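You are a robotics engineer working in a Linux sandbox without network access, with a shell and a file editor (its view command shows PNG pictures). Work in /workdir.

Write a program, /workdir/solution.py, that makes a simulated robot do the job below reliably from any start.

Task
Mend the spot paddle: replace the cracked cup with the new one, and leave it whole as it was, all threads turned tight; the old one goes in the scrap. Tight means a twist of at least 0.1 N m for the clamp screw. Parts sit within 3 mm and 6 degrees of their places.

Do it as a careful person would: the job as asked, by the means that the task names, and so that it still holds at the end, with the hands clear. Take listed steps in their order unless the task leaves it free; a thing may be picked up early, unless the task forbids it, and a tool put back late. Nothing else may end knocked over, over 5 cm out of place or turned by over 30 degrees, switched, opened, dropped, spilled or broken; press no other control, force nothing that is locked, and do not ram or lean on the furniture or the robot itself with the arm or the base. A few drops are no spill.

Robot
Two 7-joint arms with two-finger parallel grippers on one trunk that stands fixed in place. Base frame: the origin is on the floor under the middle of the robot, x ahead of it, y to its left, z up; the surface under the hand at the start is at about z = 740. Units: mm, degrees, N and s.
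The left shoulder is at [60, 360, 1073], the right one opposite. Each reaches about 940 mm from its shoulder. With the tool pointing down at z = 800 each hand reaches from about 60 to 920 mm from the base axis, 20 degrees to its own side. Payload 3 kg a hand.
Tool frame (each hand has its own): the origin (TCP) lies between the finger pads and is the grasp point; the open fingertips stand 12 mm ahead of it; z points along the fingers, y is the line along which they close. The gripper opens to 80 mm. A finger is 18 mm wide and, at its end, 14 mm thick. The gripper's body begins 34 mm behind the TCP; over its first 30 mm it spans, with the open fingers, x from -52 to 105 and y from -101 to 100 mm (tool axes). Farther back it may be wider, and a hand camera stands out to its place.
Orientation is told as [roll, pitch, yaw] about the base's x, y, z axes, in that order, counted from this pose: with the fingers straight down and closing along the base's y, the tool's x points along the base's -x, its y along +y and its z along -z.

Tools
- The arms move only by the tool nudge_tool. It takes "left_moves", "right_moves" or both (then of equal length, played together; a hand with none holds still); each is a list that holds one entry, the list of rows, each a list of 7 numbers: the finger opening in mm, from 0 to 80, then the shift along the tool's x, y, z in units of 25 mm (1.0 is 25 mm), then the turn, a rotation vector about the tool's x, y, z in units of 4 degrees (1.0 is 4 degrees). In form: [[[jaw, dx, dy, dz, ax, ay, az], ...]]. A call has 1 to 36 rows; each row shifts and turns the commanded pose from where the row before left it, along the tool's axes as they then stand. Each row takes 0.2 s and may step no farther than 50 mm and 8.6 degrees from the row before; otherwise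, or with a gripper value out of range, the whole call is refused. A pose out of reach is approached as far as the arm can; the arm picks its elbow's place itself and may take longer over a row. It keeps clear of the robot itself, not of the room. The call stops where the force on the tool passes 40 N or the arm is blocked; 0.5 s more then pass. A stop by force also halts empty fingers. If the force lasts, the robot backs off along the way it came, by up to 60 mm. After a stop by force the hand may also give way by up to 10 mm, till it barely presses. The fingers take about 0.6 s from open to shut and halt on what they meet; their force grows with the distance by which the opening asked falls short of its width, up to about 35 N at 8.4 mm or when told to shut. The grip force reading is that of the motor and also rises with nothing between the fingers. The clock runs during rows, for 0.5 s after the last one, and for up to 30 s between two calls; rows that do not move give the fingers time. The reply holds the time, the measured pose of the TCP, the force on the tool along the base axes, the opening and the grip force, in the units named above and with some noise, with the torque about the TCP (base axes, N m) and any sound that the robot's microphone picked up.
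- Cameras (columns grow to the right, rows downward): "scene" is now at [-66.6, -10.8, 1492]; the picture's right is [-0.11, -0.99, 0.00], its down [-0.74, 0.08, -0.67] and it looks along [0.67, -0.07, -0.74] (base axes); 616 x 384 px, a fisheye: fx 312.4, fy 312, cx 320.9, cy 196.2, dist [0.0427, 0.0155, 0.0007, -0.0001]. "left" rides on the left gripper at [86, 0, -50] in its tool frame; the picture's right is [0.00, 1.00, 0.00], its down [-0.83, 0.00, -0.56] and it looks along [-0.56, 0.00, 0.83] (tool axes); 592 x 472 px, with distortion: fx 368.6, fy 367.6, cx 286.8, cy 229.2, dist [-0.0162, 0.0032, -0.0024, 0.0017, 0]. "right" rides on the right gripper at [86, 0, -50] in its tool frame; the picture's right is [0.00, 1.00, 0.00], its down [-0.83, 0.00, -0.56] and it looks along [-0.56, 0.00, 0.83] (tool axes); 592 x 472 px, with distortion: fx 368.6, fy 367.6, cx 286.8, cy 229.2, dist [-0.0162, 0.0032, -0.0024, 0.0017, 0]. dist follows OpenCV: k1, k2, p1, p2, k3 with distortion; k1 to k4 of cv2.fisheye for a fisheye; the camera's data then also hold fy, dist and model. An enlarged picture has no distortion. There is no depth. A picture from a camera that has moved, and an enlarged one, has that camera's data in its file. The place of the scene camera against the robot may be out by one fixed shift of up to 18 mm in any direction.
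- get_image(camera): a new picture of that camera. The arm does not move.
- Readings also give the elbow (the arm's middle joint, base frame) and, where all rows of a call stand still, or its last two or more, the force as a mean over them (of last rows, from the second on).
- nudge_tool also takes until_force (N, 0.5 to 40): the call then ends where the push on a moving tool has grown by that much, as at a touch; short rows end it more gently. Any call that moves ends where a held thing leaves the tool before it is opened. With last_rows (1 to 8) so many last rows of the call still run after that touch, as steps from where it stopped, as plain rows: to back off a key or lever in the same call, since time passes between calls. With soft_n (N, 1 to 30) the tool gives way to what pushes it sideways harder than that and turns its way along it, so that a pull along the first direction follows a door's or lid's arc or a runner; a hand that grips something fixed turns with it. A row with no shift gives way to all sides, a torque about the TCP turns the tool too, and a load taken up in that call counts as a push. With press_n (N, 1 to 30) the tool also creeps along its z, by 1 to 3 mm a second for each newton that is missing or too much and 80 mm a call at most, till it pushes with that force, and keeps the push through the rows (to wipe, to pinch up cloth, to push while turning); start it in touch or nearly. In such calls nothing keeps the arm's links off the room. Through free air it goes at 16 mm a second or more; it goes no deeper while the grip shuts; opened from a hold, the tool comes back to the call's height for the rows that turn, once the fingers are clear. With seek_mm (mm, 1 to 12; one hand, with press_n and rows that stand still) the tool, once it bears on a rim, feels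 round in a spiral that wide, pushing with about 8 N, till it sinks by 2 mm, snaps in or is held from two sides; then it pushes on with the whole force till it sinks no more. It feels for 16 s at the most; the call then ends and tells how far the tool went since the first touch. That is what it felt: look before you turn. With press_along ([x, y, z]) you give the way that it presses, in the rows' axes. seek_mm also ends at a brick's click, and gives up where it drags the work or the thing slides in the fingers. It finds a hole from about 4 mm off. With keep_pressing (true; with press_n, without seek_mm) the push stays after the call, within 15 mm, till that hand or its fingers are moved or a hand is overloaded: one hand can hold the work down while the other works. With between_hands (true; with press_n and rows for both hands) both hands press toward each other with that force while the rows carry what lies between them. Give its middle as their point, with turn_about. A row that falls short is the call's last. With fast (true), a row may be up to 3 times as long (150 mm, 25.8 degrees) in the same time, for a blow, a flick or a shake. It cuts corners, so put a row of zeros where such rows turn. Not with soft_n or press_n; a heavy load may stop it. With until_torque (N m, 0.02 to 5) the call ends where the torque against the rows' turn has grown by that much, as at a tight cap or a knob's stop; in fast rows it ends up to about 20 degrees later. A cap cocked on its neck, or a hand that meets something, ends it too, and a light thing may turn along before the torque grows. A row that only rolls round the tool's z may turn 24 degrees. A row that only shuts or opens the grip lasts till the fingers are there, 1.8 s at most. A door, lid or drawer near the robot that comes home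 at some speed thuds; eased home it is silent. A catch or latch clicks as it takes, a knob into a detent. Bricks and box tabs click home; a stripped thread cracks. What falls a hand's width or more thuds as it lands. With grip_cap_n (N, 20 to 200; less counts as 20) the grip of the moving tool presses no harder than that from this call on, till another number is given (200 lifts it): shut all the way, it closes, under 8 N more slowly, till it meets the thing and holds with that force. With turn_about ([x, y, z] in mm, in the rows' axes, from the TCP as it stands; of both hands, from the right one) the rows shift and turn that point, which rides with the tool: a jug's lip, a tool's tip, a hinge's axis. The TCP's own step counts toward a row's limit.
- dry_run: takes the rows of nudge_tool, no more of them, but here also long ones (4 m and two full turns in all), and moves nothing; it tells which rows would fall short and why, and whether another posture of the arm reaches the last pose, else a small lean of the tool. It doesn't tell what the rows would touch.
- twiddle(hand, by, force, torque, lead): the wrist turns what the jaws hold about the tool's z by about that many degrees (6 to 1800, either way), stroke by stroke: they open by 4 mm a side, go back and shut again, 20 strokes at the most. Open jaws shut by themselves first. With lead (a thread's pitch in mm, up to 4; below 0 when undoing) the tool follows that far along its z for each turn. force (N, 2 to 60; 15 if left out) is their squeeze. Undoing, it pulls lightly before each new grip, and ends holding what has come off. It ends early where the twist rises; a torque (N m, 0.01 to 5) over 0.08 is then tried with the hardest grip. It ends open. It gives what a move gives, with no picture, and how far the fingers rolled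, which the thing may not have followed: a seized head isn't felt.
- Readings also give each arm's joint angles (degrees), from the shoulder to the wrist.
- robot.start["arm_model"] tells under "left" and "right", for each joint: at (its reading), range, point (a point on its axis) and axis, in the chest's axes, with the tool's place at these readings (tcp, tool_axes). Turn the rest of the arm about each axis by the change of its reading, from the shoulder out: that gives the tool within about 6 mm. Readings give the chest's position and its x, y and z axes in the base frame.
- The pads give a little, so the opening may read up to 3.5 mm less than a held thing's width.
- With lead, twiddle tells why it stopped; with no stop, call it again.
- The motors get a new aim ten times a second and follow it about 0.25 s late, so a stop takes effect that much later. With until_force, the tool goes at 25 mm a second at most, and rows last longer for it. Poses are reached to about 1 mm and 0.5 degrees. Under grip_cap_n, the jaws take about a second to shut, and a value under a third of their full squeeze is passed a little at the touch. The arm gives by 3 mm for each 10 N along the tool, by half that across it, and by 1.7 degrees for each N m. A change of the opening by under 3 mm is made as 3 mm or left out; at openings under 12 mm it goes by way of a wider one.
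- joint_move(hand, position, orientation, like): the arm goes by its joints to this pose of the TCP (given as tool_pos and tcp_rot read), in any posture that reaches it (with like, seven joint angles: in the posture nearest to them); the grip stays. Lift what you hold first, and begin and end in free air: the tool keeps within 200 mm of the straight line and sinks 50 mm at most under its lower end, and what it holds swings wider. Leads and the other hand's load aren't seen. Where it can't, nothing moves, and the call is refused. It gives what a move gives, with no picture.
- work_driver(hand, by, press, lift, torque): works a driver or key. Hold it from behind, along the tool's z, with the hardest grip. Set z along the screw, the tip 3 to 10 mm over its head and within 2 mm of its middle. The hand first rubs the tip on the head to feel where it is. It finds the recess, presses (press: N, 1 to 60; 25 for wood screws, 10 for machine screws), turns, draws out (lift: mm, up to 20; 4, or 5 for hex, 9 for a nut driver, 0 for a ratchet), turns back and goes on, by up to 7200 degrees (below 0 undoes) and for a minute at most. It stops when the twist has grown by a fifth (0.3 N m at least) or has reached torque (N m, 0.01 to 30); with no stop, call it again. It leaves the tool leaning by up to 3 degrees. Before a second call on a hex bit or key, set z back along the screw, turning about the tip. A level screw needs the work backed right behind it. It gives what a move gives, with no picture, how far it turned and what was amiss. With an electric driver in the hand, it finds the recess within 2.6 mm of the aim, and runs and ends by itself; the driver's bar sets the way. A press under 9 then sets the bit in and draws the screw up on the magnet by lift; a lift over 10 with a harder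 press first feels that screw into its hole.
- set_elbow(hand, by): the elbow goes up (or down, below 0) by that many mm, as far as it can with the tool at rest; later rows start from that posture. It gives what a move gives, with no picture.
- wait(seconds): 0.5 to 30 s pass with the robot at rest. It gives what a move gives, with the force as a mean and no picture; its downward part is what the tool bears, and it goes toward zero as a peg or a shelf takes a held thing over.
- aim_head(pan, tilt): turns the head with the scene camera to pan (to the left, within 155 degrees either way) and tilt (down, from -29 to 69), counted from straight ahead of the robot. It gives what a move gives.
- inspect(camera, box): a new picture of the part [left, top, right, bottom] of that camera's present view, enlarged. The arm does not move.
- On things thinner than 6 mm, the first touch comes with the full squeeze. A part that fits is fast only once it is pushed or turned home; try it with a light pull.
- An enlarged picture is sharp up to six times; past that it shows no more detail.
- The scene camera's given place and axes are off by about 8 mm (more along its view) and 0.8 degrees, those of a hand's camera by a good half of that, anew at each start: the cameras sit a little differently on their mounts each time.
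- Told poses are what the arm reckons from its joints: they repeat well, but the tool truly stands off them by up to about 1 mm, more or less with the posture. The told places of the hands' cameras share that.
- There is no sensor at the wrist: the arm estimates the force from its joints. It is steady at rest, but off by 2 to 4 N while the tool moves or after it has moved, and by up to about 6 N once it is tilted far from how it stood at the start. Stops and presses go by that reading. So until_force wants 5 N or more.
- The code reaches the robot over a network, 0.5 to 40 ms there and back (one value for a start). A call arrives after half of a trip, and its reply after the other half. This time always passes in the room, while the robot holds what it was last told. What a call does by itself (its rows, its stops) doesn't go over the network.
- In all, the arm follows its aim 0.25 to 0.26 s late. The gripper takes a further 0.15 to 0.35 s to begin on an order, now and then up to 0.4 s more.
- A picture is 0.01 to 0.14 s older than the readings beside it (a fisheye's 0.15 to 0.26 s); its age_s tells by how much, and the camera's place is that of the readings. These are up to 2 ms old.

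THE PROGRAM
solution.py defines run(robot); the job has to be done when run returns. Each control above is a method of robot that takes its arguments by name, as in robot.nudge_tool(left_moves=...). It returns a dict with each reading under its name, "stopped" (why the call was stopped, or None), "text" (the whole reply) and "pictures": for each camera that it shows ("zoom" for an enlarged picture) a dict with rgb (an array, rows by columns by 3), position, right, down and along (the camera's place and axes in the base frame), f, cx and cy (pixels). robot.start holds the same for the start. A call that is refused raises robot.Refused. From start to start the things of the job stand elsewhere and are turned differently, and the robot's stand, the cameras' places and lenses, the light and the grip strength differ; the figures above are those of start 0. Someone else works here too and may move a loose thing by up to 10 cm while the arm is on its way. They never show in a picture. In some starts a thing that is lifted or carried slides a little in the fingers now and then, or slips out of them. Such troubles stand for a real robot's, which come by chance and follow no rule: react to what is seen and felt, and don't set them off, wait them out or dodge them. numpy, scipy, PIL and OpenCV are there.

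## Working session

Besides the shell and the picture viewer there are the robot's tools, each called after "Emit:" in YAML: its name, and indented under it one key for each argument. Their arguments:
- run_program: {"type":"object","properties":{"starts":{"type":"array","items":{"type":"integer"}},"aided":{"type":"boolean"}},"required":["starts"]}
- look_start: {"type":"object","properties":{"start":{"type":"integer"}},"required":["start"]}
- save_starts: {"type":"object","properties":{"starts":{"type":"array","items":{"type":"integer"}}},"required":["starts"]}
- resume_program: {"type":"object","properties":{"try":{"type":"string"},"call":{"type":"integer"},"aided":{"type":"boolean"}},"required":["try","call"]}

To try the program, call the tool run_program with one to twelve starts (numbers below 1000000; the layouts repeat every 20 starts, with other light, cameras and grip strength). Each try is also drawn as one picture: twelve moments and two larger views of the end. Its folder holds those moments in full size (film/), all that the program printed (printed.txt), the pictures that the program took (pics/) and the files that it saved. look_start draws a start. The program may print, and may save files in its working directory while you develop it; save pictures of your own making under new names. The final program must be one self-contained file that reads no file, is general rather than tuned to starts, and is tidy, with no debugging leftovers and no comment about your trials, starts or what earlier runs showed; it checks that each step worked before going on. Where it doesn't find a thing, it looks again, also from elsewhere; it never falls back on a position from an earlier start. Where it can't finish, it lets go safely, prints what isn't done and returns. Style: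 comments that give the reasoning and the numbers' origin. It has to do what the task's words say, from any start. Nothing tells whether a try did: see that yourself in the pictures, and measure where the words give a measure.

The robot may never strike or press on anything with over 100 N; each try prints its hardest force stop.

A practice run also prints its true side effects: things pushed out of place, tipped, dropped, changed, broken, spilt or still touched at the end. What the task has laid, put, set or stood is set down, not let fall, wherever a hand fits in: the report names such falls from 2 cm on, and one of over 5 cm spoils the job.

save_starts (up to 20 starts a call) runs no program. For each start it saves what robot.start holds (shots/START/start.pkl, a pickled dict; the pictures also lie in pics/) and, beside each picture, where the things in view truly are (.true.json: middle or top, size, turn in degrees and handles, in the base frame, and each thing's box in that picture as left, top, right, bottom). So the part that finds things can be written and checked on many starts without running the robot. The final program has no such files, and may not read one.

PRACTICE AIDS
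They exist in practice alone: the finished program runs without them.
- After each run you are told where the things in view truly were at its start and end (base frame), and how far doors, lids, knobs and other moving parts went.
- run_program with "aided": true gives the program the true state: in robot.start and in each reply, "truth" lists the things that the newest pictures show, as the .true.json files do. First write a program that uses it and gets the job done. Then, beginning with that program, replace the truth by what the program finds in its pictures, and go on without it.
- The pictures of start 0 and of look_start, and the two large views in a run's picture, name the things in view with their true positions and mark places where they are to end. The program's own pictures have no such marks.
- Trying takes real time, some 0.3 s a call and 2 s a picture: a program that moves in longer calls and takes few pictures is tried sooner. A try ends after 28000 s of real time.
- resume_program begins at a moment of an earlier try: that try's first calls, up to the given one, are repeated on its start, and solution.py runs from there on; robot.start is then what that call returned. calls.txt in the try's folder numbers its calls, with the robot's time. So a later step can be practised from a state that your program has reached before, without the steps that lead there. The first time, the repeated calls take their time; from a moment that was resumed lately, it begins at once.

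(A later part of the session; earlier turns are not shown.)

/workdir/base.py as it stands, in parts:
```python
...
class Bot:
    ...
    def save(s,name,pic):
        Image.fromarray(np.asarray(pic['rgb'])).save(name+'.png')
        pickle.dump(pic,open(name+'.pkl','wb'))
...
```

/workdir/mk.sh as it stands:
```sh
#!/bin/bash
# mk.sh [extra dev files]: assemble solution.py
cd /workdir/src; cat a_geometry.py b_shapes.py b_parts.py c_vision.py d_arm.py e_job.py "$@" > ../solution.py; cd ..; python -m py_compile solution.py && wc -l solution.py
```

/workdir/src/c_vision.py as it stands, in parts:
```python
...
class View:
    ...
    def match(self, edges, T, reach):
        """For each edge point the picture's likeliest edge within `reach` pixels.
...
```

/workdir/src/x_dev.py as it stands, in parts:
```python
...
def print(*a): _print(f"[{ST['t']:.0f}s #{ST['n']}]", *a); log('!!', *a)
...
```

View /workdir/runs/068_start610/film.png

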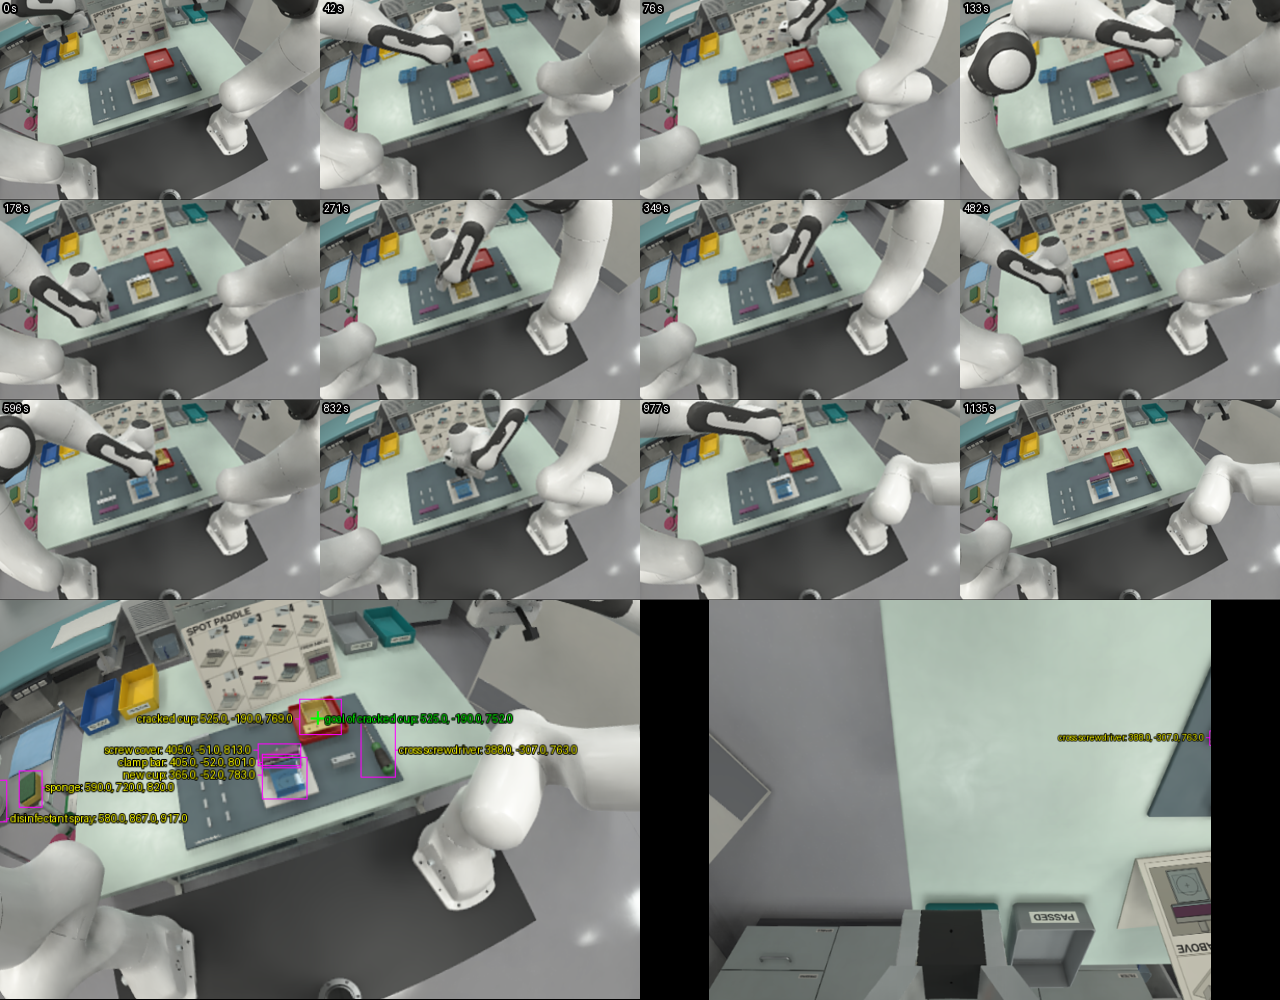

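View /workdir/runs/068_start612/film.png

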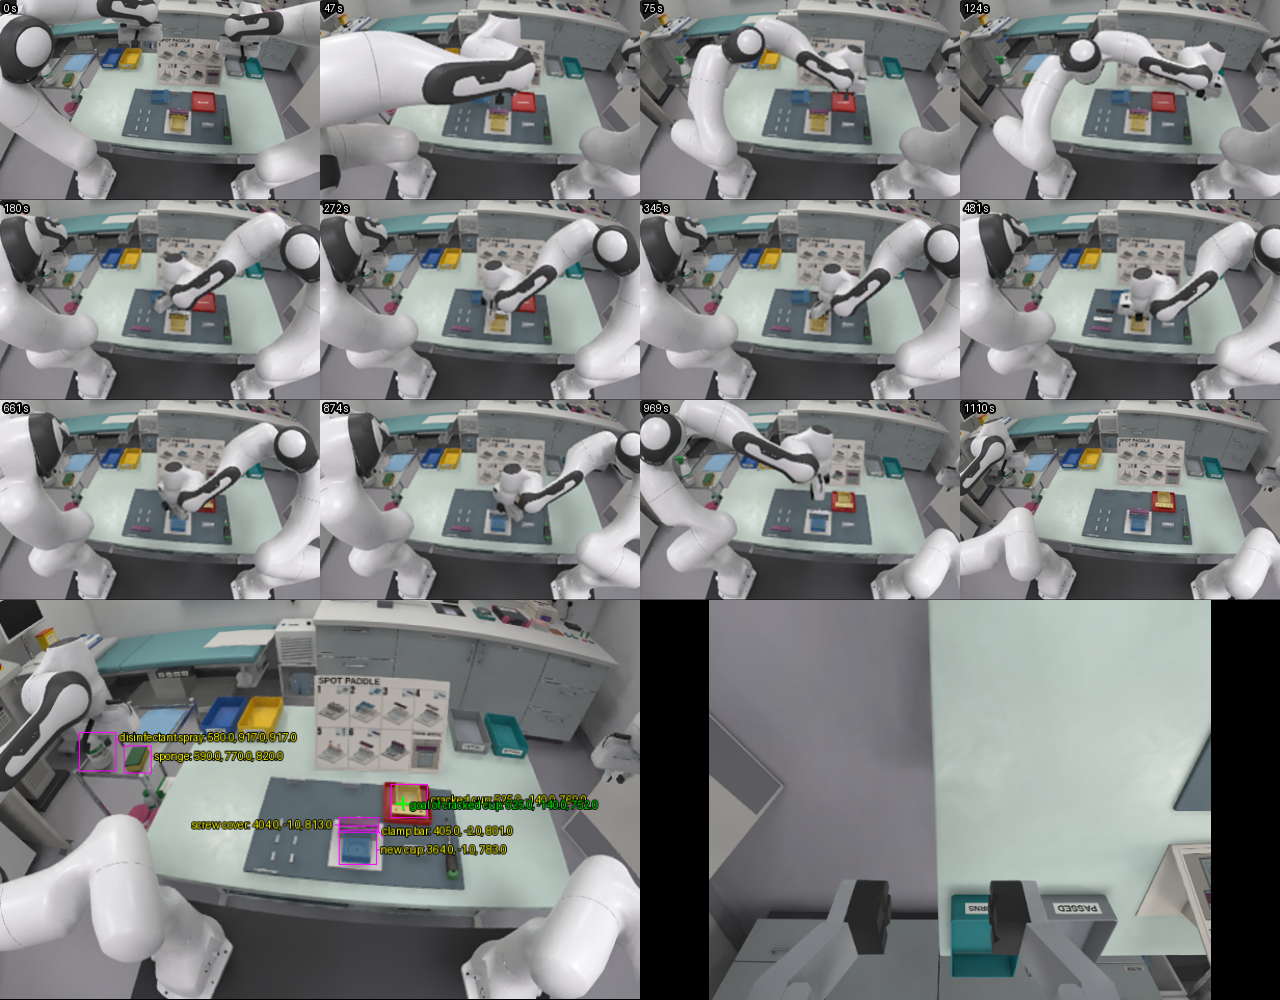

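```bash
cd /workdir && cat src/x_dev.py | head -80; cat src/z_test.py; for s in 610 612; do awk '{print $4,$5,$6,$7,$8}' runs/068_start$s/calls.txt | sort | uniq -c; done
```

```text
# ---- development only: logging, and staged drops
import pickle, io, time, traceback
from PIL import Image
DROP = None
LOG = open('log.txt', 'w', buffering=1); _print = print
def log(*a): _print(*a, file=LOG)
def print(*a): _print(f"[{ST['t']:.0f}s #{ST['n']}]", *a); log('!!', *a)
ST = dict(t=0, n=0, truth=[], k=0, bench=None)
np.set_printoptions(suppress=True, precision=1, linewidth=200)
class Log:
    def __init__(s, robot): s.r = robot; s.start = robot.start; s.Refused = robot.Refused
    def __getattr__(s, name):
        def call(**kw):
            if DROP and name == 'nudge_tool': r = DROP(s.r, kw) or s.r.nudge_tool(**kw)
            else: r = getattr(s.r, name)(**kw)
            ST['grip'] = max(ST.get('grip', 0), r.get('right_grasp_force', 0)); ST['n'] += 1; ST['t'] = r.get('time', ST['t']); ST['truth'] = r.get('truth', ST['truth'])
            if name not in ('get_image', 'inspect'):
                h = 'right' if 'right_moves' in kw or kw.get('hand') == 'right' else 'left'
                log(f"  {ST['n']} {r['time']} {h[0]} {r[h+'_tool_pos']} {r[h+'_tcp_rot']} F{r[h+'_wrist_force']} T{r[h+'_wrist_torque'][2]} {[t['yaw'] for t in ST['truth'] if t['name'] == 'clamp screw']} gap {r[h+'_finger_gap']} j7 {r[h+'_joint angles'][6]}",
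                    (r['stopped'] or '').replace('the force on the tool', 'F').replace('stopped in ', '')[:70], r.get('heard', ''))
                if name == 'twiddle': log('TWIDDLE', r['stopped'], r.get('fingers rolled'), r.get('strokes'), [(t['centre'][1], t['yaw']) for t in ST['truth'] if t['name'] == 'clamp screw'])
            return r
        return call
def terr(thing, T):
    names = {'carrier': 'paddle carrier', 'scrap tray': 'red scrap tray', 'pad strip': 'rubber pad strip', 'left screw': 'clamp screw', 'right screw': 'clamp screw', 'screwdriver': 'cross screwdriver'}
    c = [t for t in ST['truth'] if t['name'] == names.get(thing.name, thing.name) and 'centre' in t]
    if not c: return ''
    m = carry(T, thing.shape.middle); t = min(c, key=lambda t: norm(m - t['centre']))
    return f"ERR {m - t['centre']} yaw {(heading(T) - t['yaw']) % 180 - 90:.1f} tilt {tilt(T):.0f}/{t['tilt']}"
def overlay(view, shape, T, around):
    im = np.clip(view.rgb, 0, 255).astype('uint8').copy(); e = view.shown(shape, T, around).edges
    if len(e):
        uv = view.pixels(e[:, :3], T); f, ac, w = view.match(e, T, 2); ok = (norm(f - uv, axis=1) < 1.2) & (w > .1)
        for u, o in zip(uv, ok): cv2.circle(im, tuple(np.round(u * 16).astype(int)), 12, (0, 255, 0) if o else (255, 0, 0), -1, cv2.LINE_AA, 4)
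    return im
def snap_shot(tag, views, shape, T, around):
    ST['k'] += 1; Image.fromarray(np.hstack([overlay(v, shape, T, around) for v in views])).save(f"v{ST['k']:03d}_{tag.replace(' ', '')}.jpg", quality=88); return ST['k']
def flat(s): return s.edges, s.spots, s.solids
def png(p):
    p = dict(p); b = io.BytesIO(); Image.fromarray(np.asarray(p['rgb'], np.uint8)).save(b, 'png', compress_level=1); p['rgb'] = b.getvalue(); return p
def dump(tag, views, **kw):
    pickle.dump(dict(views=[(png(v.raw), v.pose, flat(v.hiding), v.rawcast) for v in views], truth=ST['truth'], **kw), open(f"d{ST['k']:03d}_{tag.replace(' ', '')}.pkl", 'wb'))
_vi = View.__init__
def _v(self, picture, camera, hiding, cast): _vi(self, picture, camera, hiding, cast); self.raw = picture; self.rawcast = np.array(cast)
View.__init__ = _v
_support = support; SUP = []
def support(shape, T, views, around):
    r = _support(shape, T, views, around); SUP.append((r, shape, T, views, around)); del SUP[:-4]; return r
_fit = Bench.fit
def fit(self, thing, views, *a, **k):
    old = thing.pose; ok = _fit(self, thing, views, *a, **k); r, shape, T, _, around = SUP[-1]
    n = snap_shot(thing.name + ('' if ok else 'X'), views, shape, T, around)
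    if not ok or len(views) > 1: dump('fit' + thing.name, views, name=thing.name, start=a[0] if a else old, T=T, shape=flat(shape), around=flat(around))
    log(f"FIT v{n} {thing.name} {ok} {r[0]:.2f} {r[1]:.2f} at {as_nudge(T)}", '' if old is None else f"moved {as_nudge(inv(old) @ T)}", terr(thing, T)); return ok
Bench.fit = fit
_seek = Bench.seek
def seek(self, thing, att, views, point, radius):
    t0 = time.process_time(); T = _seek(self, thing, att, views, point, radius); around = self.around(thing); shape = self.shape_of(thing)
    n = snap_shot('seek' + thing.name, views, shape, SAME if T is None else T, around)
    if len(views) > 1 and len(att) == len(thing.lies): dump('seek' + thing.name, views, name=thing.name, T=T, point=point, radius=radius, shape=flat(shape), around=flat(around))
    log(f"SEEK v{n} {thing.name}", None if T is None else (as_nudge(T), np.round(_support(shape, T, views, around), 2).tolist(), terr(thing, T)), round(time.process_time() - t0, 1)); return T
Bench.seek = seek
_cg = Arm.check_grip
def check_grip(self, *a):
    old = self.grip.tool; r = _cg(self, *a); _, shape, _, views, _ = SUP[-1]; n = snap_shot('held' + self.load.name, views, shape, inv(self.grip.tool), Shape())
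    if _support(shape, inv(self.grip.tool), views, Shape())[0] < 0.6 or self.load.name == 'screwdriver': dump('held' + self.load.name, views, name=self.load.name, old=old, tool=self.pose)
    log(f"HELD v{n} {self.load.name}", round(float(_support(shape, inv(self.grip.tool), views, Shape())[0]), 2), as_nudge(inv(old) @ self.grip.tool), terr(self.load, self.pose @ inv(self.grip.tool)), *(['tip', carry(inv(self.grip.tool), np.array([TIP, 0, 0])), 'grasp', inv(self.grip.tool)[:3, 3]] if self.load.name == 'screwdriver' else []))
    return r
Arm.check_grip = check_grip
def traced(name):
    f = getattr(Bench, name)
    def g(self, *a, **k):
        ST['bench'] = self
        log(f"> {name}", *[x.name if hasattr(x, 'name') else f"{x.base.name} {as_nudge(x.offset)}" if isinstance(x, Place) else as_nudge(x.tool) if isinstance(x, Grip) else x for x in a if not isinstance(x, list)]); return f(self, *a, **k)
    setattr(Bench, name, g)
for _n in 'calibrate bring pick put find confirm spin straddle stand_up lay_down gauge drive use_driver'.split(): traced(_n)
_proud = Bench.proud
def proud(self):


def run(robot):
    robot.start["pictures"] = robot.get_image(camera="left")["pictures"]
    arm = Arm(robot, "left"); arm.posture = [7.4, 0.5, 2.9, 120.2, 0.0, 59.3, 10.3]
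    arm.yaw = arm.wrist_middle(arm.aim[:3, 3]) + wrap(arm.yaw - arm.wrist_middle(arm.aim[:3, 3]))
    def show(tag):
        r = arm.reply
        print(tag, r['time'], r['left_tool_pos'], r['left_tcp_rot'], r['left_joint angles'], r['left_elbow'], r['stopped'], [r[k] for k in r if 'out of reach' in k or 'allow' in k], arm.yaw)
    show('at'); arm.unbend(); show('unbent')
    print(arm.go(pose(455, -50, 870, -90) @ DOWN, 830)); show('cover')
    arm.park(); show('park')
     93 get_image    
      4 inspect    
    446 nudge_tool    
     93 get_image    
      4 inspect    
    441 nudge_tool    
```

```bash
cd /workdir && ./mk.sh x_dev.py
```

```text
1656 solution.py
```

Emit:
run_program:
  starts: [610,612]
  aided: true

```text
start 610: the program ran to its end; ended at 1094 s after 523 calls; force stops 0; side effects: none; picture: runs/069_start610/film.png
truly, at the start (base frame, mm): new cup middle [563.0, 223.0, 765.0], turned 171.0 degrees; clamp bar middle [405.0, -50.0, 801.0], turned -90.0 degrees; screw cover middle [405.0, -50.0, 813.0], turned -90.0 degrees; cracked cup middle [364.0, -50.0, 783.0], turned -90.0 degrees; scrap top [525.0, -190.0, 752.0], turned -90.0 degrees; red scrap tray middle [525.0, -190.0, 760.0], turned -90.0 degrees; cross screwdriver middle [385.0, -308.0, 763.0], turned 0.0 degrees; spot paddle leaflet middle [756.0, -105.0, 873.0], turned -82.0 degrees; spot paddle board middle [435.0, -50.0, 756.0], turned -90.0 degrees; paddle carrier middle [377.0, -50.0, 780.0], turned -90.0 degrees; yellow sorting bin middle [900.0, 345.0, 767.0], turned -90.0 degrees
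truly, at the end (base frame, mm): new cup middle [364.0, -50.0, 783.0], turned -90.0 degrees; rubber pad strip middle [405.0, -50.0, 794.0], turned -90.0 degrees; clamp bar middle [405.0, -50.0, 801.0], turned -90.0 degrees; clamp screw middle [404.0, -86.0, 796.0], turned 102.0 degrees; screw cover middle [405.0, -50.0, 813.0], turned -90.0 degrees; cracked cup middle [526.0, -190.0, 769.0], turned -90.0 degrees; scrap top [525.0, -190.0, 752.0], turned -90.0 degrees; sponge middle [590.0, 720.0, 820.0]; disinfectant spray middle [580.0, 867.0, 917.0], turned 0.0 degrees; cross screwdriver middle [388.0, -306.0, 763.0], turned -1.0 degrees
truly, parts that move: disinfectant spray trigger turns from 0 (shut) to 22 (open) degrees: -0 at the start, -0 to -0 on the way, -0 at the end
[1085s #520] The paddle is mended.
cpu 78

start 612: the program ran to its end; ended at 1090 s after 530 calls; force stops 0; side effects: none; picture: runs/069_start612/film.png
truly, at the start (base frame, mm): new cup middle [535.0, 118.0, 765.0], turned -173.0 degrees; clamp bar middle [405.0, 0.0, 801.0], turned -90.0 degrees; screw cover middle [405.0, 0.0, 813.0], turned -90.0 degrees; cracked cup middle [364.0, 0.0, 783.0], turned -90.0 degrees; scrap top [525.0, -140.0, 752.0], turned -90.0 degrees; red scrap tray middle [525.0, -140.0, 760.0], turned -90.0 degrees; cross screwdriver middle [385.0, -258.0, 763.0], turned 0.0 degrees; spot paddle leaflet middle [760.0, -50.0, 873.0], turned -87.0 degrees; spot paddle board middle [435.0, 0.0, 756.0], turned -90.0 degrees; paddle carrier middle [377.0, 0.0, 780.0], turned -90.0 degrees
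truly, at the end (base frame, mm): new cup middle [364.0, 0.0, 783.0], turned -90.0 degrees; rubber pad strip middle [405.0, 0.0, 794.0], turned -90.0 degrees; clamp bar middle [405.0, 0.0, 801.0], turned -90.0 degrees; clamp screw middle [404.0, -36.0, 796.0], turned 118.0 degrees; screw cover middle [404.0, 0.0, 813.0], turned -90.0 degrees; cracked cup middle [525.0, -140.0, 769.0], turned -90.0 degrees; scrap top [525.0, -140.0, 752.0], turned -90.0 degrees; sponge middle [590.0, 770.0, 820.0]; disinfectant spray middle [580.0, 917.0, 917.0], turned 0.0 degrees
[1082s #527] The paddle is mended.
cpu 79
```

```bash
cd /workdir && ./mk.sh && cat > tmp/align.py <<'EOF'
import sys, numpy as np, re
def load(p):
    r=[l.split() for l in open(p)]; t=[0]+[float(x[1]) for x in r]
    return [(int(x[0]), x[3], t[i+1]-t[i], t[i+1]) for i,x in enumerate(r)]
a=load(f'runs/{sys.argv[1]}/calls.txt'); b=load(f'runs/{sys.argv[2]}/calls.txt')
log={}; cur=''
for l in open(f'runs/{sys.argv[2]}/log.txt'):
    if l.startswith('>'): cur=l.strip()[:40]
    m=re.match(r'  (\d+) ',l)
    if m: log[int(m[1])]=cur+' | '+l.strip()[:110]
n,m=len(a),len(b); D=np.zeros((n+1,m+1)); D[:,0]=np.arange(n+1)*1.0; D[0]=np.arange(m+1)*1.0
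def c(x,y): return 5 if x[1]!=y[1] else min(abs(x[2]-y[2]),1.5)
for i in range(n):
    for j in range(m): D[i+1,j+1]=min(D[i,j]+c(a[i],b[j]),D[i,j+1]+1,D[i+1,j]+1)
i,j=n,m; out=[]
while i or j:
    if i and j and np.isclose(D[i,j],D[i-1,j-1]+c(a[i-1],b[j-1])):
        if c(a[i-1],b[j-1])>0.75: out.append(f'~ {a[i-1][0]} t{a[i-1][3]} {a[i-1][2]:.1f} vs {b[j-1][2]:.1f}  {log.get(j,"")}')
        i-=1;j-=1
    elif i and np.isclose(D[i,j],D[i-1,j]+1): out.append(f'+ {a[i-1][0]} t{a[i-1][3]} {a[i-1][1]} {a[i-1][2]:.1f} after {log.get(j,"")}'); i-=1
    else: out.append(f'- {b[j-1][1]} {b[j-1][2]:.1f} {log.get(j,"")}'); j-=1
print('\n'.join(out[::-1]))
EOF
for s in 610 612; do echo == $s; python tmp/align.py 068_start$s 069_start$s; done
```

```text
1545 solution.py
== 610
~ 205 t491.9 3.6 vs 5.6  > confirm right cracked cup scrap tray [ | 205 492.4 r [512.1, -189.6, 846.7] [0.4, -0.3, 179.9] F[-0.7, 0.3, 1.5] T0.03 [135.0, 128.0] gap 17.5 j7 -157.
~ 207 t497.8 5.9 vs 2.6  > confirm right cracked cup scrap tray [ | 207 495.0 r [350.0, -49.7, 840.2] [0.1, 0.0, -179.8] F[0.1, 0.9, -0.2] T-0.04 [135.0, 128.0] gap 79.9 j7 -129.
~ 217 t514.7 6.4 vs 3.6  > put right scrap tray [41.   0.  26.7   | 217 509.1 r [511.8, -190.6, 818.9] [0.0, -0.1, 179.7] F[-0.4, 0.7, 1.0] T0.02 [135.0, 128.0] gap 71.3 j7 -155.
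~ 226 t531.2 6.1 vs 8.4  > confirm left new cup carrier [ 0.  0.  | 226 527.9 r [420.1, -620.3, 1048.2] [0.2, 0.2, 0.1] F[0.2, 0.9, 1.3] T0.02 [135.0, 128.0] gap 79.9 j7 -34.7
+ 378 t851.9 nudge_tool 10.3 after > straddle right screw 130 | 377 835.6 r [404.9, -86.3, 818.9] [0.2, 0.0, 130.1] F[-1.4, -0.6, 1.1] T-0.04 [126.0, 125.0] gap 9.6 j7 -48.2
+ 381 t872.9 nudge_tool 1.1 after > straddle right screw 130 | 379 855.5 r [404.7, -86.4, 818.7] [0.0, 0.2, 129.9] F[-0.1, 0.1, 2.0] T-0.02 [126.0, 3.0] gap 9.2 j7 -47.5
+ 382 t875.1 nudge_tool 2.2 after > straddle right screw 130 | 379 855.5 r [404.7, -86.4, 818.7] [0.0, 0.2, 129.9] F[-0.1, 0.1, 2.0] T-0.02 [126.0, 3.0] gap 9.2 j7 -47.5
+ 383 t875.1 get_image 0.0 after > straddle right screw 130 | 379 855.5 r [404.7, -86.4, 818.7] [0.0, 0.2, 129.9] F[-0.1, 0.1, 2.0] T-0.02 [126.0, 3.0] gap 9.2 j7 -47.5
+ 384 t876.9 nudge_tool 1.8 after > straddle right screw 130 | 379 855.5 r [404.7, -86.4, 818.7] [0.0, 0.2, 129.9] F[-0.1, 0.1, 2.0] T-0.02 [126.0, 3.0] gap 9.2 j7 -47.5
+ 385 t878.7 nudge_tool 1.8 after > straddle right screw 130 | 379 855.5 r [404.7, -86.4, 818.7] [0.0, 0.2, 129.9] F[-0.1, 0.1, 2.0] T-0.02 [126.0, 3.0] gap 9.2 j7 -47.5
+ 386 t879.4 nudge_tool 0.7 after > straddle right screw 130 | 379 855.5 r [404.7, -86.4, 818.7] [0.0, 0.2, 129.9] F[-0.1, 0.1, 2.0] T-0.02 [126.0, 3.0] gap 9.2 j7 -47.5
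+ 387 t883.6 nudge_tool 4.2 after > straddle right screw 130 | 379 855.5 r [404.7, -86.4, 818.7] [0.0, 0.2, 129.9] F[-0.1, 0.1, 2.0] T-0.02 [126.0, 3.0] gap 9.2 j7 -47.5
+ 388 t884.7 nudge_tool 1.1 after > straddle right screw 130 | 379 855.5 r [404.7, -86.4, 818.7] [0.0, 0.2, 129.9] F[-0.1, 0.1, 2.0] T-0.02 [126.0, 3.0] gap 9.2 j7 -47.5
+ 389 t885.5 nudge_tool 0.8 after > straddle right screw 130 | 379 855.5 r [404.7, -86.4, 818.7] [0.0, 0.2, 129.9] F[-0.1, 0.1, 2.0] T-0.02 [126.0, 3.0] gap 9.2 j7 -47.5
+ 390 t886.4 nudge_tool 0.9 after > straddle right screw 130 | 379 855.5 r [404.7, -86.4, 818.7] [0.0, 0.2, 129.9] F[-0.1, 0.1, 2.0] T-0.02 [126.0, 3.0] gap 9.2 j7 -47.5
+ 437 t986.9 nudge_tool 1.2 after > gauge left -4.94324198637193 | 425 955.9 l [413.4, -14.7, 978.8] [0.0, 3.1, -4.8] F[0.5, 0.8, 9.5] T0.37 [126.0, 115.0] gap 32.0 j7 42.2
+ 445 t996.2 nudge_tool 1.2 after > gauge left -4.94324198637193 | 432 964.1 l [410.7, -20.9, 978.0] [-0.3, 2.9, -55.9] F[1.2, 0.3, 9.0] T0.1 [126.0, 115.0] gap 32.0 j7 -4.8
+ 450 t1001.9 nudge_tool 1.1 after > gauge left -4.94324198637193 | 436 968.7 l [406.1, -22.8, 977.8] [0.0, 2.8, -79.2] F[1.5, -0.8, 10.5] T0.67 [105.0, 115.0] gap 32.0 j7 -26.6
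+ 452 t1004.2 nudge_tool 1.2 after > gauge left -4.94324198637193 | 437 969.8 l [406.9, -22.5, 977.8] [-0.2, 2.7, -77.1] F[1.1, -1.5, 10.3] T0.35 [105.0, 115.0] gap 32.0 j7 -24.8
+ 455 t1007.8 nudge_tool 1.3 after > gauge left -4.94324198637193 | 439 972.1 l [406.5, -23.1, 977.8] [0.0, 2.8, -77.8] F[1.0, 0.0, 10.5] T0.19 [104.0, 115.0] gap 32.0 j7 -25.2
+ 459 t1012.3 nudge_tool 1.1 after > gauge left -4.94324198637193 | 442 975.6 l [405.7, -23.1, 977.8] [0.0, 2.7, -82.0] F[1.6, -1.7, 8.3] T0.57 [102.0, 115.0] gap 32.0 j7 -29.3
- nudge_tool 1.5 > gauge left -4.915784715038512 | 451 990.0 l [412.9, -51.3, 976.7] [0.0, 3.0, -4.7] F[1.6, -3.1, 1.8] T0.3 [102.0, 115.0] gap 32.0 j7 49.7 row 
+ 480 t1039.9 nudge_tool 1.2 after > gauge left -4.915784715038512 | 463 1003.9 l [411.9, -93.1, 978.9] [0.1, 2.5, -41.2] F[1.6, -1.0, 8.5] T0.25 [102.0, 115.0] gap 32.0 j7 23.4
+ 485 t1045.8 nudge_tool 1.1 after > gauge left -4.915784715038512 | 467 1008.5 l [408.9, -95.2, 977.8] [0.0, 2.4, -65.1] F[1.8, -1.1, 7.4] T0.1 [102.0, 115.0] gap 32.0 j7 2.0
+ 493 t1055.0 nudge_tool 1.2 after > gauge left -4.915784715038512 | 474 1016.5 l [406.4, -95.6, 977.8] [-0.2, 2.5, -82.5] F[1.3, 0.3, 6.9] T0.47 [102.0, 102.0] gap 32.0 j7 -13.1
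+ 495 t1057.3 nudge_tool 1.1 after > gauge left -4.915784715038512 | 475 1017.7 l [406.8, -95.2, 977.8] [-0.2, 2.4, -80.1] F[0.4, -0.7, 7.9] T0.2 [102.0, 102.0] gap 32.0 j7 -11.0
== 612
~ 203 t475.5 3.7 vs 5.5  > confirm right cracked cup scrap tray [ | 203 478.0 r [511.8, -139.4, 846.5] [-0.1, -0.3, -179.4] F[-0.2, 0.2, -0.4] T0.02 [135.0, 141.0] gap 17.7 j7 -1
~ 205 t481.5 6.0 vs 2.5  > confirm right cracked cup scrap tray [ | 205 480.5 r [349.2, 0.2, 839.7] [0.3, 0.2, 180.0] F[-0.1, 0.0, 0.1] T-0.04 [135.0, 141.0] gap 79.9 j7 -115.4
~ 215 t498.2 6.4 vs 3.7  > put right scrap tray [41.   0.  26.7   | 215 494.5 r [511.7, -140.5, 817.7] [0.0, 0.1, 179.8] F[0.9, 1.2, -0.4] T-0.09 [135.0, 141.0] gap 71.4 j7 -139.
~ 224 t514.6 6.2 vs 8.1  > confirm left new cup carrier [ 0.  0.  | 224 512.9 r [420.4, -620.3, 1049.5] [-0.1, -0.1, 0.0] F[0.5, 2.1, 0.1] T0.16 [135.0, 141.0] gap 79.9 j7 -40.1
- get_image 0.1 
- get_image 0.3 
- nudge_tool 1.2 > put left carrier [ 0.  0. 44.  0.  0.  | 263 572.5 l [403.8, -46.8, 823.8] [-0.2, 0.1, -89.4] F[-0.2, 2.2, -0.9] T-0.04 [135.0, 141.0] gap 21.4 j7 -70.
- nudge_tool 0.9 > put left carrier [ 0.  0. 44.  0.  0.  | 264 573.4 l [404.7, -46.2, 820.6] [-0.2, 0.1, -89.4] F[1.3, 1.6, 0.6] T-0.03 [135.0, 141.0] gap 21.4 j7 -70.5
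- nudge_tool 1.7 > put left carrier [ 0.  0. 44.  0.  0.  | 265 575.1 l [404.9, -46.6, 814.4] [-0.2, 0.3, -89.3] F[-0.7, 2.5, 5.7] T-0.04 [135.0, 141.0] gap 21.4 j7 -70.8
- get_image 0.1 
- nudge_tool 2.0 > put left carrier [ 0.  0. 44.  0.  0.  | 267 577.2 l [404.6, -46.5, 836.0] [-0.2, 0.1, -89.4] F[1.2, 1.1, -1.3] T-0.18 [135.0, 141.0] gap 21.4 j7 -69.3
- nudge_tool 1.1 > put left carrier [ 0.  0. 44.  0.  0.  | 268 578.3 l [404.5, -46.0, 833.4] [-0.2, -3.4, -89.8] F[0.2, 2.8, 0.2] T-0.18 [135.0, 141.0] gap 21.4 j7 -73.7
- nudge_tool 1.2 > put left carrier [ 0.  0. 44.  0.  0.  | 274 584.0 l [403.8, -46.6, 811.8] [-0.1, -3.9, -89.7] F[2.0, 1.1, 1.1] T-0.18 [135.0, 141.0] gap 21.4 j7 -76.5
- nudge_tool 1.4 > put right carrier [ 0. 36. 62.  0.  0. | 323 651.2 r [404.6, 36.1, 824.8] [0.2, 0.6, -0.1] F[0.0, 0.7, -1.6] T0.0 [135.0, 141.0] gap 18.4 j7 74.3
+ 374 t810.6 nudge_tool 5.6 after > straddle right screw 130 | 383 812.8 r [403.8, -36.4, 818.6] [0.2, -0.3, 130.0] F[0.5, -0.9, 1.5] T-0.15 [128.0, 19.0] gap 9.5 j7 -44.0
+ 375 t811.3 nudge_tool 0.7 after > straddle right screw 130 | 383 812.8 r [403.8, -36.4, 818.6] [0.2, -0.3, 130.0] F[0.5, -0.9, 1.5] T-0.15 [128.0, 19.0] gap 9.5 j7 -44.0
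+ 376 t814.0 nudge_tool 2.7 after > straddle right screw 130 | 383 812.8 r [403.8, -36.4, 818.6] [0.2, -0.3, 130.0] F[0.5, -0.9, 1.5] T-0.15 [128.0, 19.0] gap 9.5 j7 -44.0
+ 377 t814.1 get_image 0.1 after > straddle right screw 130 | 383 812.8 r [403.8, -36.4, 818.6] [0.2, -0.3, 130.0] F[0.5, -0.9, 1.5] T-0.15 [128.0, 19.0] gap 9.5 j7 -44.0
+ 378 t815.8 nudge_tool 1.7 after > straddle right screw 130 | 383 812.8 r [403.8, -36.4, 818.6] [0.2, -0.3, 130.0] F[0.5, -0.9, 1.5] T-0.15 [128.0, 19.0] gap 9.5 j7 -44.0
+ 379 t817.7 nudge_tool 1.9 after > straddle right screw 130 | 383 812.8 r [403.8, -36.4, 818.6] [0.2, -0.3, 130.0] F[0.5, -0.9, 1.5] T-0.15 [128.0, 19.0] gap 9.5 j7 -44.0
+ 380 t818.5 nudge_tool 0.8 after > straddle right screw 130 | 383 812.8 r [403.8, -36.4, 818.6] [0.2, -0.3, 130.0] F[0.5, -0.9, 1.5] T-0.15 [128.0, 19.0] gap 9.5 j7 -44.0
+ 381 t822.2 nudge_tool 3.7 after > straddle right screw 130 | 383 812.8 r [403.8, -36.4, 818.6] [0.2, -0.3, 130.0] F[0.5, -0.9, 1.5] T-0.15 [128.0, 19.0] gap 9.5 j7 -44.0
+ 382 t823.3 nudge_tool 1.1 after > straddle right screw 130 | 383 812.8 r [403.8, -36.4, 818.6] [0.2, -0.3, 130.0] F[0.5, -0.9, 1.5] T-0.15 [128.0, 19.0] gap 9.5 j7 -44.0
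+ 383 t824.0 nudge_tool 0.7 after > straddle right screw 130 | 383 812.8 r [403.8, -36.4, 818.6] [0.2, -0.3, 130.0] F[0.5, -0.9, 1.5] T-0.15 [128.0, 19.0] gap 9.5 j7 -44.0
+ 384 t825.1 nudge_tool 1.1 after > straddle right screw 130 | 383 812.8 r [403.8, -36.4, 818.6] [0.2, -0.3, 130.0] F[0.5, -0.9, 1.5] T-0.15 [128.0, 19.0] gap 9.5 j7 -44.0
~ 385 t834.5 9.4 vs 10.3  > straddle right screw 130 | 384 823.1 r [403.7, -36.3, 818.7] [0.2, 0.0, 130.1] F[-1.3, -0.1, 2.6] T-0.03 [128.0, 138.0] gap 9.5 j7 -44.0
- nudge_tool 1.4 > gauge left -1.2785934082335189 | 427 934.9 l [412.0, -0.6, 988.7] [-0.3, 3.9, -1.2] F[0.3, 1.2, -1.8] T-0.03 [129.0, 130.0] gap 32.0 j7 30.3
+ 464 t989.9 nudge_tool 1.1 after > gauge left -1.3177071696038354 | 463 978.5 l [412.4, -37.6, 978.3] [-0.1, 3.1, -1.4] F[-0.3, 1.2, 8.0] T-0.06 [106.0, 130.0] gap 32.0 j7 29.0
+ 465 t991.0 nudge_tool 1.1 after > gauge left -1.3177071696038354 | 463 978.5 l [412.4, -37.6, 978.3] [-0.1, 3.1, -1.4] F[-0.3, 1.2, 8.0] T-0.06 [106.0, 130.0] gap 32.0 j7 29.0
+ 468 t994.4 nudge_tool 1.1 after > gauge left -1.3177071696038354 | 465 980.8 l [413.4, -39.9, 978.1] [0.0, 3.4, -13.3] F[1.1, 2.1, 8.8] T0.01 [106.0, 130.0] gap 32.0 j7 18.5
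+ 470 t996.8 nudge_tool 1.3 after > gauge left -1.3177071696038354 | 466 981.9 l [412.6, -41.6, 978.2] [-0.1, 3.4, -28.1] F[0.6, 1.6, 9.8] T-0.13 [106.0, 130.0] gap 32.0 j7 5.7
+ 475 t1002.4 nudge_tool 1.2 after > gauge left -1.3177071696038354 | 470 986.4 l [409.4, -45.1, 977.4] [0.1, 2.9, -52.3] F[1.8, 2.7, 5.4] T-0.02 [106.0, 130.0] gap 32.0 j7 -14.5
+ 479 t1006.9 nudge_tool 1.1 after > gauge left -1.3177071696038354 | 473 989.8 l [408.1, -45.9, 977.4] [0.0, 3.0, -61.3] F[0.9, 3.1, 6.9] T-0.15 [106.0, 121.0] gap 32.0 j7 -21.9
+ 484 t1012.5 nudge_tool 1.1 after > gauge left -1.3177071696038354 | 477 994.3 l [408.0, -45.7, 977.4] [-0.1, 2.9, -63.3] F[0.0, 2.0, 6.8] T-0.13 [106.0, 119.0] gap 32.0 j7 -24.0
+ 486 t1014.8 nudge_tool 1.2 after > gauge left -1.3177071696038354 | 478 995.4 l [407.5, -46.2, 977.2] [0.0, 2.9, -66.8] F[0.6, 2.1, 9.2] T0.26 [106.0, 118.0] gap 32.0 j7 -27.0
```

```bash
cd /workdir && sed -n 376,382p runs/068_start610/calls.txt; cat > src/z_test.py <<'EOF'


def run(robot):
    print(robot.start["text"][:900])
    from PIL import Image
    Image.fromarray(np.asarray(robot.inspect(camera="right", box=[150, 200, 430, 460])["pictures"]["zoom"]["rgb"], np.uint8)).save("stop_zoom.png")
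EOF
./mk.sh z_test.py
```

```text
376 831.6 s nudge_tool
377 841.6 s nudge_tool
378 851.9 s nudge_tool
379 861.7 s nudge_tool
380 871.8 s nudge_tool
381 872.9 s nudge_tool
382 875.1 s nudge_tool
1551 solution.py
```

Emit:
resume_program:
  try: "068_start610"
  call: 380

```text
start 610: the program ran to its end; ended at 872 s after 1 calls; force stops 1, the hardest at 44 N; side effects: spotp screw1 is still touched; picture: runs/070_start610/film.png
truly, at the start (base frame, mm): new cup middle [563.0, 223.0, 765.0], turned 171.0 degrees; clamp bar middle [405.0, -50.0, 801.0], turned -90.0 degrees; screw cover middle [405.0, -50.0, 813.0], turned -90.0 degrees; cracked cup middle [364.0, -50.0, 783.0], turned -90.0 degrees; scrap top [525.0, -190.0, 752.0], turned -90.0 degrees; red scrap tray middle [525.0, -190.0, 760.0], turned -90.0 degrees; cross screwdriver middle [385.0, -308.0, 763.0], turned 0.0 degrees; spot paddle leaflet middle [756.0, -105.0, 873.0], turned -82.0 degrees; spot paddle board middle [435.0, -50.0, 756.0], turned -90.0 degrees; paddle carrier middle [377.0, -50.0, 780.0], turned -90.0 degrees; yellow sorting bin middle [900.0, 345.0, 767.0], turned -90.0 degrees
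truly, at the end (base frame, mm): new cup middle [365.0, -52.0, 783.0], turned -90.0 degrees; rubber pad strip middle [405.0, -52.0, 794.0], turned -89.0 degrees; clamp bar middle [405.0, -52.0, 801.0], turned -89.0 degrees; clamp screw middle [405.0, -15.0, 796.0], turned 123.0 degrees; clamp screw middle [405.0, -87.0, 796.0], turned 119.0 degrees; screw cover middle [312.0, 140.0, 762.0], turned -90.0 degrees; paddle carrier middle [377.0, -51.0, 780.0], turned -91.0 degrees; spot paddle board middle [435.0, -50.0, 756.0], turned -90.0 degrees; red scrap tray middle [525.0, -190.0, 760.0], turned -90.0 degrees; cross screwdriver middle [385.0, -308.0, 763.0], turned 0.0 degrees; sponge middle [590.0, 720.0, 820.0]; spot paddle leaflet middle [756.0, -105.0, 873.0], turned -82.0 degrees; disinfectant spray middle [580.0, 867.0, 917.0], turned 0.0 degrees
truly, parts that move: disinfectant spray trigger turns from 0 (shut) to 22 (open) degrees: -0 at the start, -0 to -0 on the way, -0 at the end
time: 871.8
left_tool_pos: [418.5, 620.0, 1050.2]
left_tcp_rot: [-0.1, 0.0, 0.1]
left_wrist_force: [1.1, -1.9, 0.4]
left_wrist_torque: [0.1, 0.05, 0.3]
left_finger_gap: 34.0
left_grasp_force: 0.1
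left_joint angles: [-24.8, -16.8, -10.7, 139.8, -3.6, 56.9, -32.9]
left_elbow: [41.0, 367.9, 1399.0]
right_tool_pos: [405.2, -88.2, 819.2]
right_tcp_rot: [0.2, -0.3, 131.6]
right_wrist_force: [0.1, 0.2, 1.2]
right_wrist_torque: [0.01, 0.08, 0.1]
right_finger_gap: 8.9
right_grasp_force: 39.2
right_joint angles: [-27.5, 27.5, 57.8, 144.7, -50.8, 30.0, -57.7]
right_elbow: [256.1, -384.1, 1332.9]
right joints allow a turn about the tool's z of: [260.0, -160.0]
chest position: [-0.0, 0.0, 1073.1]
chest axes: [[1.0, 0.0, 0.0], [0.0, 1.0, 0.0], [0.0, 0.0, 1.0]]
head pan, tilt: [-20.2, 63.6]
stops so far: 1, the hardest at 44 N
stopped in row 30 (right hand): the force on the tool passed its limit at 44
```

Emit:
resume_program:
  try: "068_start612"
  call: 374

```text
start 612: the program ran to its end; ended at 811 s after 1 calls; force stops 1, the hardest at 40 N; side effects: none; picture: runs/071_start612/film.png
truly, at the start (base frame, mm): new cup middle [535.0, 118.0, 765.0], turned -173.0 degrees; clamp bar middle [405.0, 0.0, 801.0], turned -90.0 degrees; screw cover middle [405.0, 0.0, 813.0], turned -90.0 degrees; cracked cup middle [364.0, 0.0, 783.0], turned -90.0 degrees; scrap top [525.0, -140.0, 752.0], turned -90.0 degrees; red scrap tray middle [525.0, -140.0, 760.0], turned -90.0 degrees; cross screwdriver middle [385.0, -258.0, 763.0], turned 0.0 degrees; spot paddle leaflet middle [760.0, -50.0, 873.0], turned -87.0 degrees; spot paddle board middle [435.0, 0.0, 756.0], turned -90.0 degrees; paddle carrier middle [377.0, 0.0, 780.0], turned -90.0 degrees
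truly, at the end (base frame, mm): new cup middle [364.0, -1.0, 783.0], turned -89.0 degrees; rubber pad strip middle [404.0, -1.0, 794.0], turned -90.0 degrees; clamp bar middle [405.0, -1.0, 801.0], turned -90.0 degrees; clamp screw middle [405.0, 35.0, 796.0], turned 125.0 degrees; clamp screw middle [404.0, -37.0, 799.0], turned -131.0 degrees; screw cover middle [311.0, 189.0, 762.0], turned -90.0 degrees; cracked cup middle [525.0, -140.0, 769.0], turned 90.0 degrees; paddle carrier middle [376.0, -1.0, 780.0], turned -90.0 degrees; spot paddle board middle [435.0, 0.0, 756.0], turned -90.0 degrees; red scrap tray middle [525.0, -140.0, 760.0], turned -90.0 degrees; cross screwdriver middle [385.0, -258.0, 763.0], turned 0.0 degrees; sponge middle [590.0, 770.0, 820.0]; spot paddle leaflet middle [760.0, -50.0, 873.0], turned -87.0 degrees; disinfectant spray middle [580.0, 917.0, 917.0], turned 0.0 degrees
time: 810.6
left_tool_pos: [419.8, 619.8, 1049.9]
left_tcp_rot: [-0.2, 0.1, 0.0]
left_wrist_force: [-0.9, 2.2, -0.3]
left_wrist_torque: [-0.26, -0.17, -0.01]
left_finger_gap: 34.3
left_grasp_force: 0.0
left_joint angles: [-64.2, -18.4, 27.2, 139.5, 9.9, 57.5, -43.7]
left_elbow: [81.0, 315.9, 1396.2]
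right_tool_pos: [405.1, -36.7, 818.6]
right_tcp_rot: [0.1, 0.1, 66.6]
right_wrist_force: [2.7, 1.4, 1.0]
right_wrist_torque: [-0.04, 0.21, -0.08]
right_finger_gap: 18.0
right_grasp_force: 0.0
right_joint angles: [-19.8, 32.8, 56.7, 138.2, -52.9, 34.5, 13.2]
right_elbow: [280.1, -366.0, 1314.2]
right joints allow a turn about the tool's z of: [180.0, -230.0]
chest position: [0.0, 0.2, 1073.0]
chest axes: [[1.0, 0.0, 0.0], [0.0, 1.0, -0.0001], [0.0, 0.0001, 1.0]]
head pan, tilt: [5.2, 51.1]
stops so far: 1, the hardest at 40 N
stopped in row 18 (right hand): the force on the tool passed its lim
```

```bash
cd /workdir && ./mk.sh && cmp solution.py old/final_e.py && echo restored
```

```text
1545 solution.py
restored
```

```bash
cd /workdir && cmp solution.py old/final_e.py && echo "final build in place"
```

```text
final build in place
```

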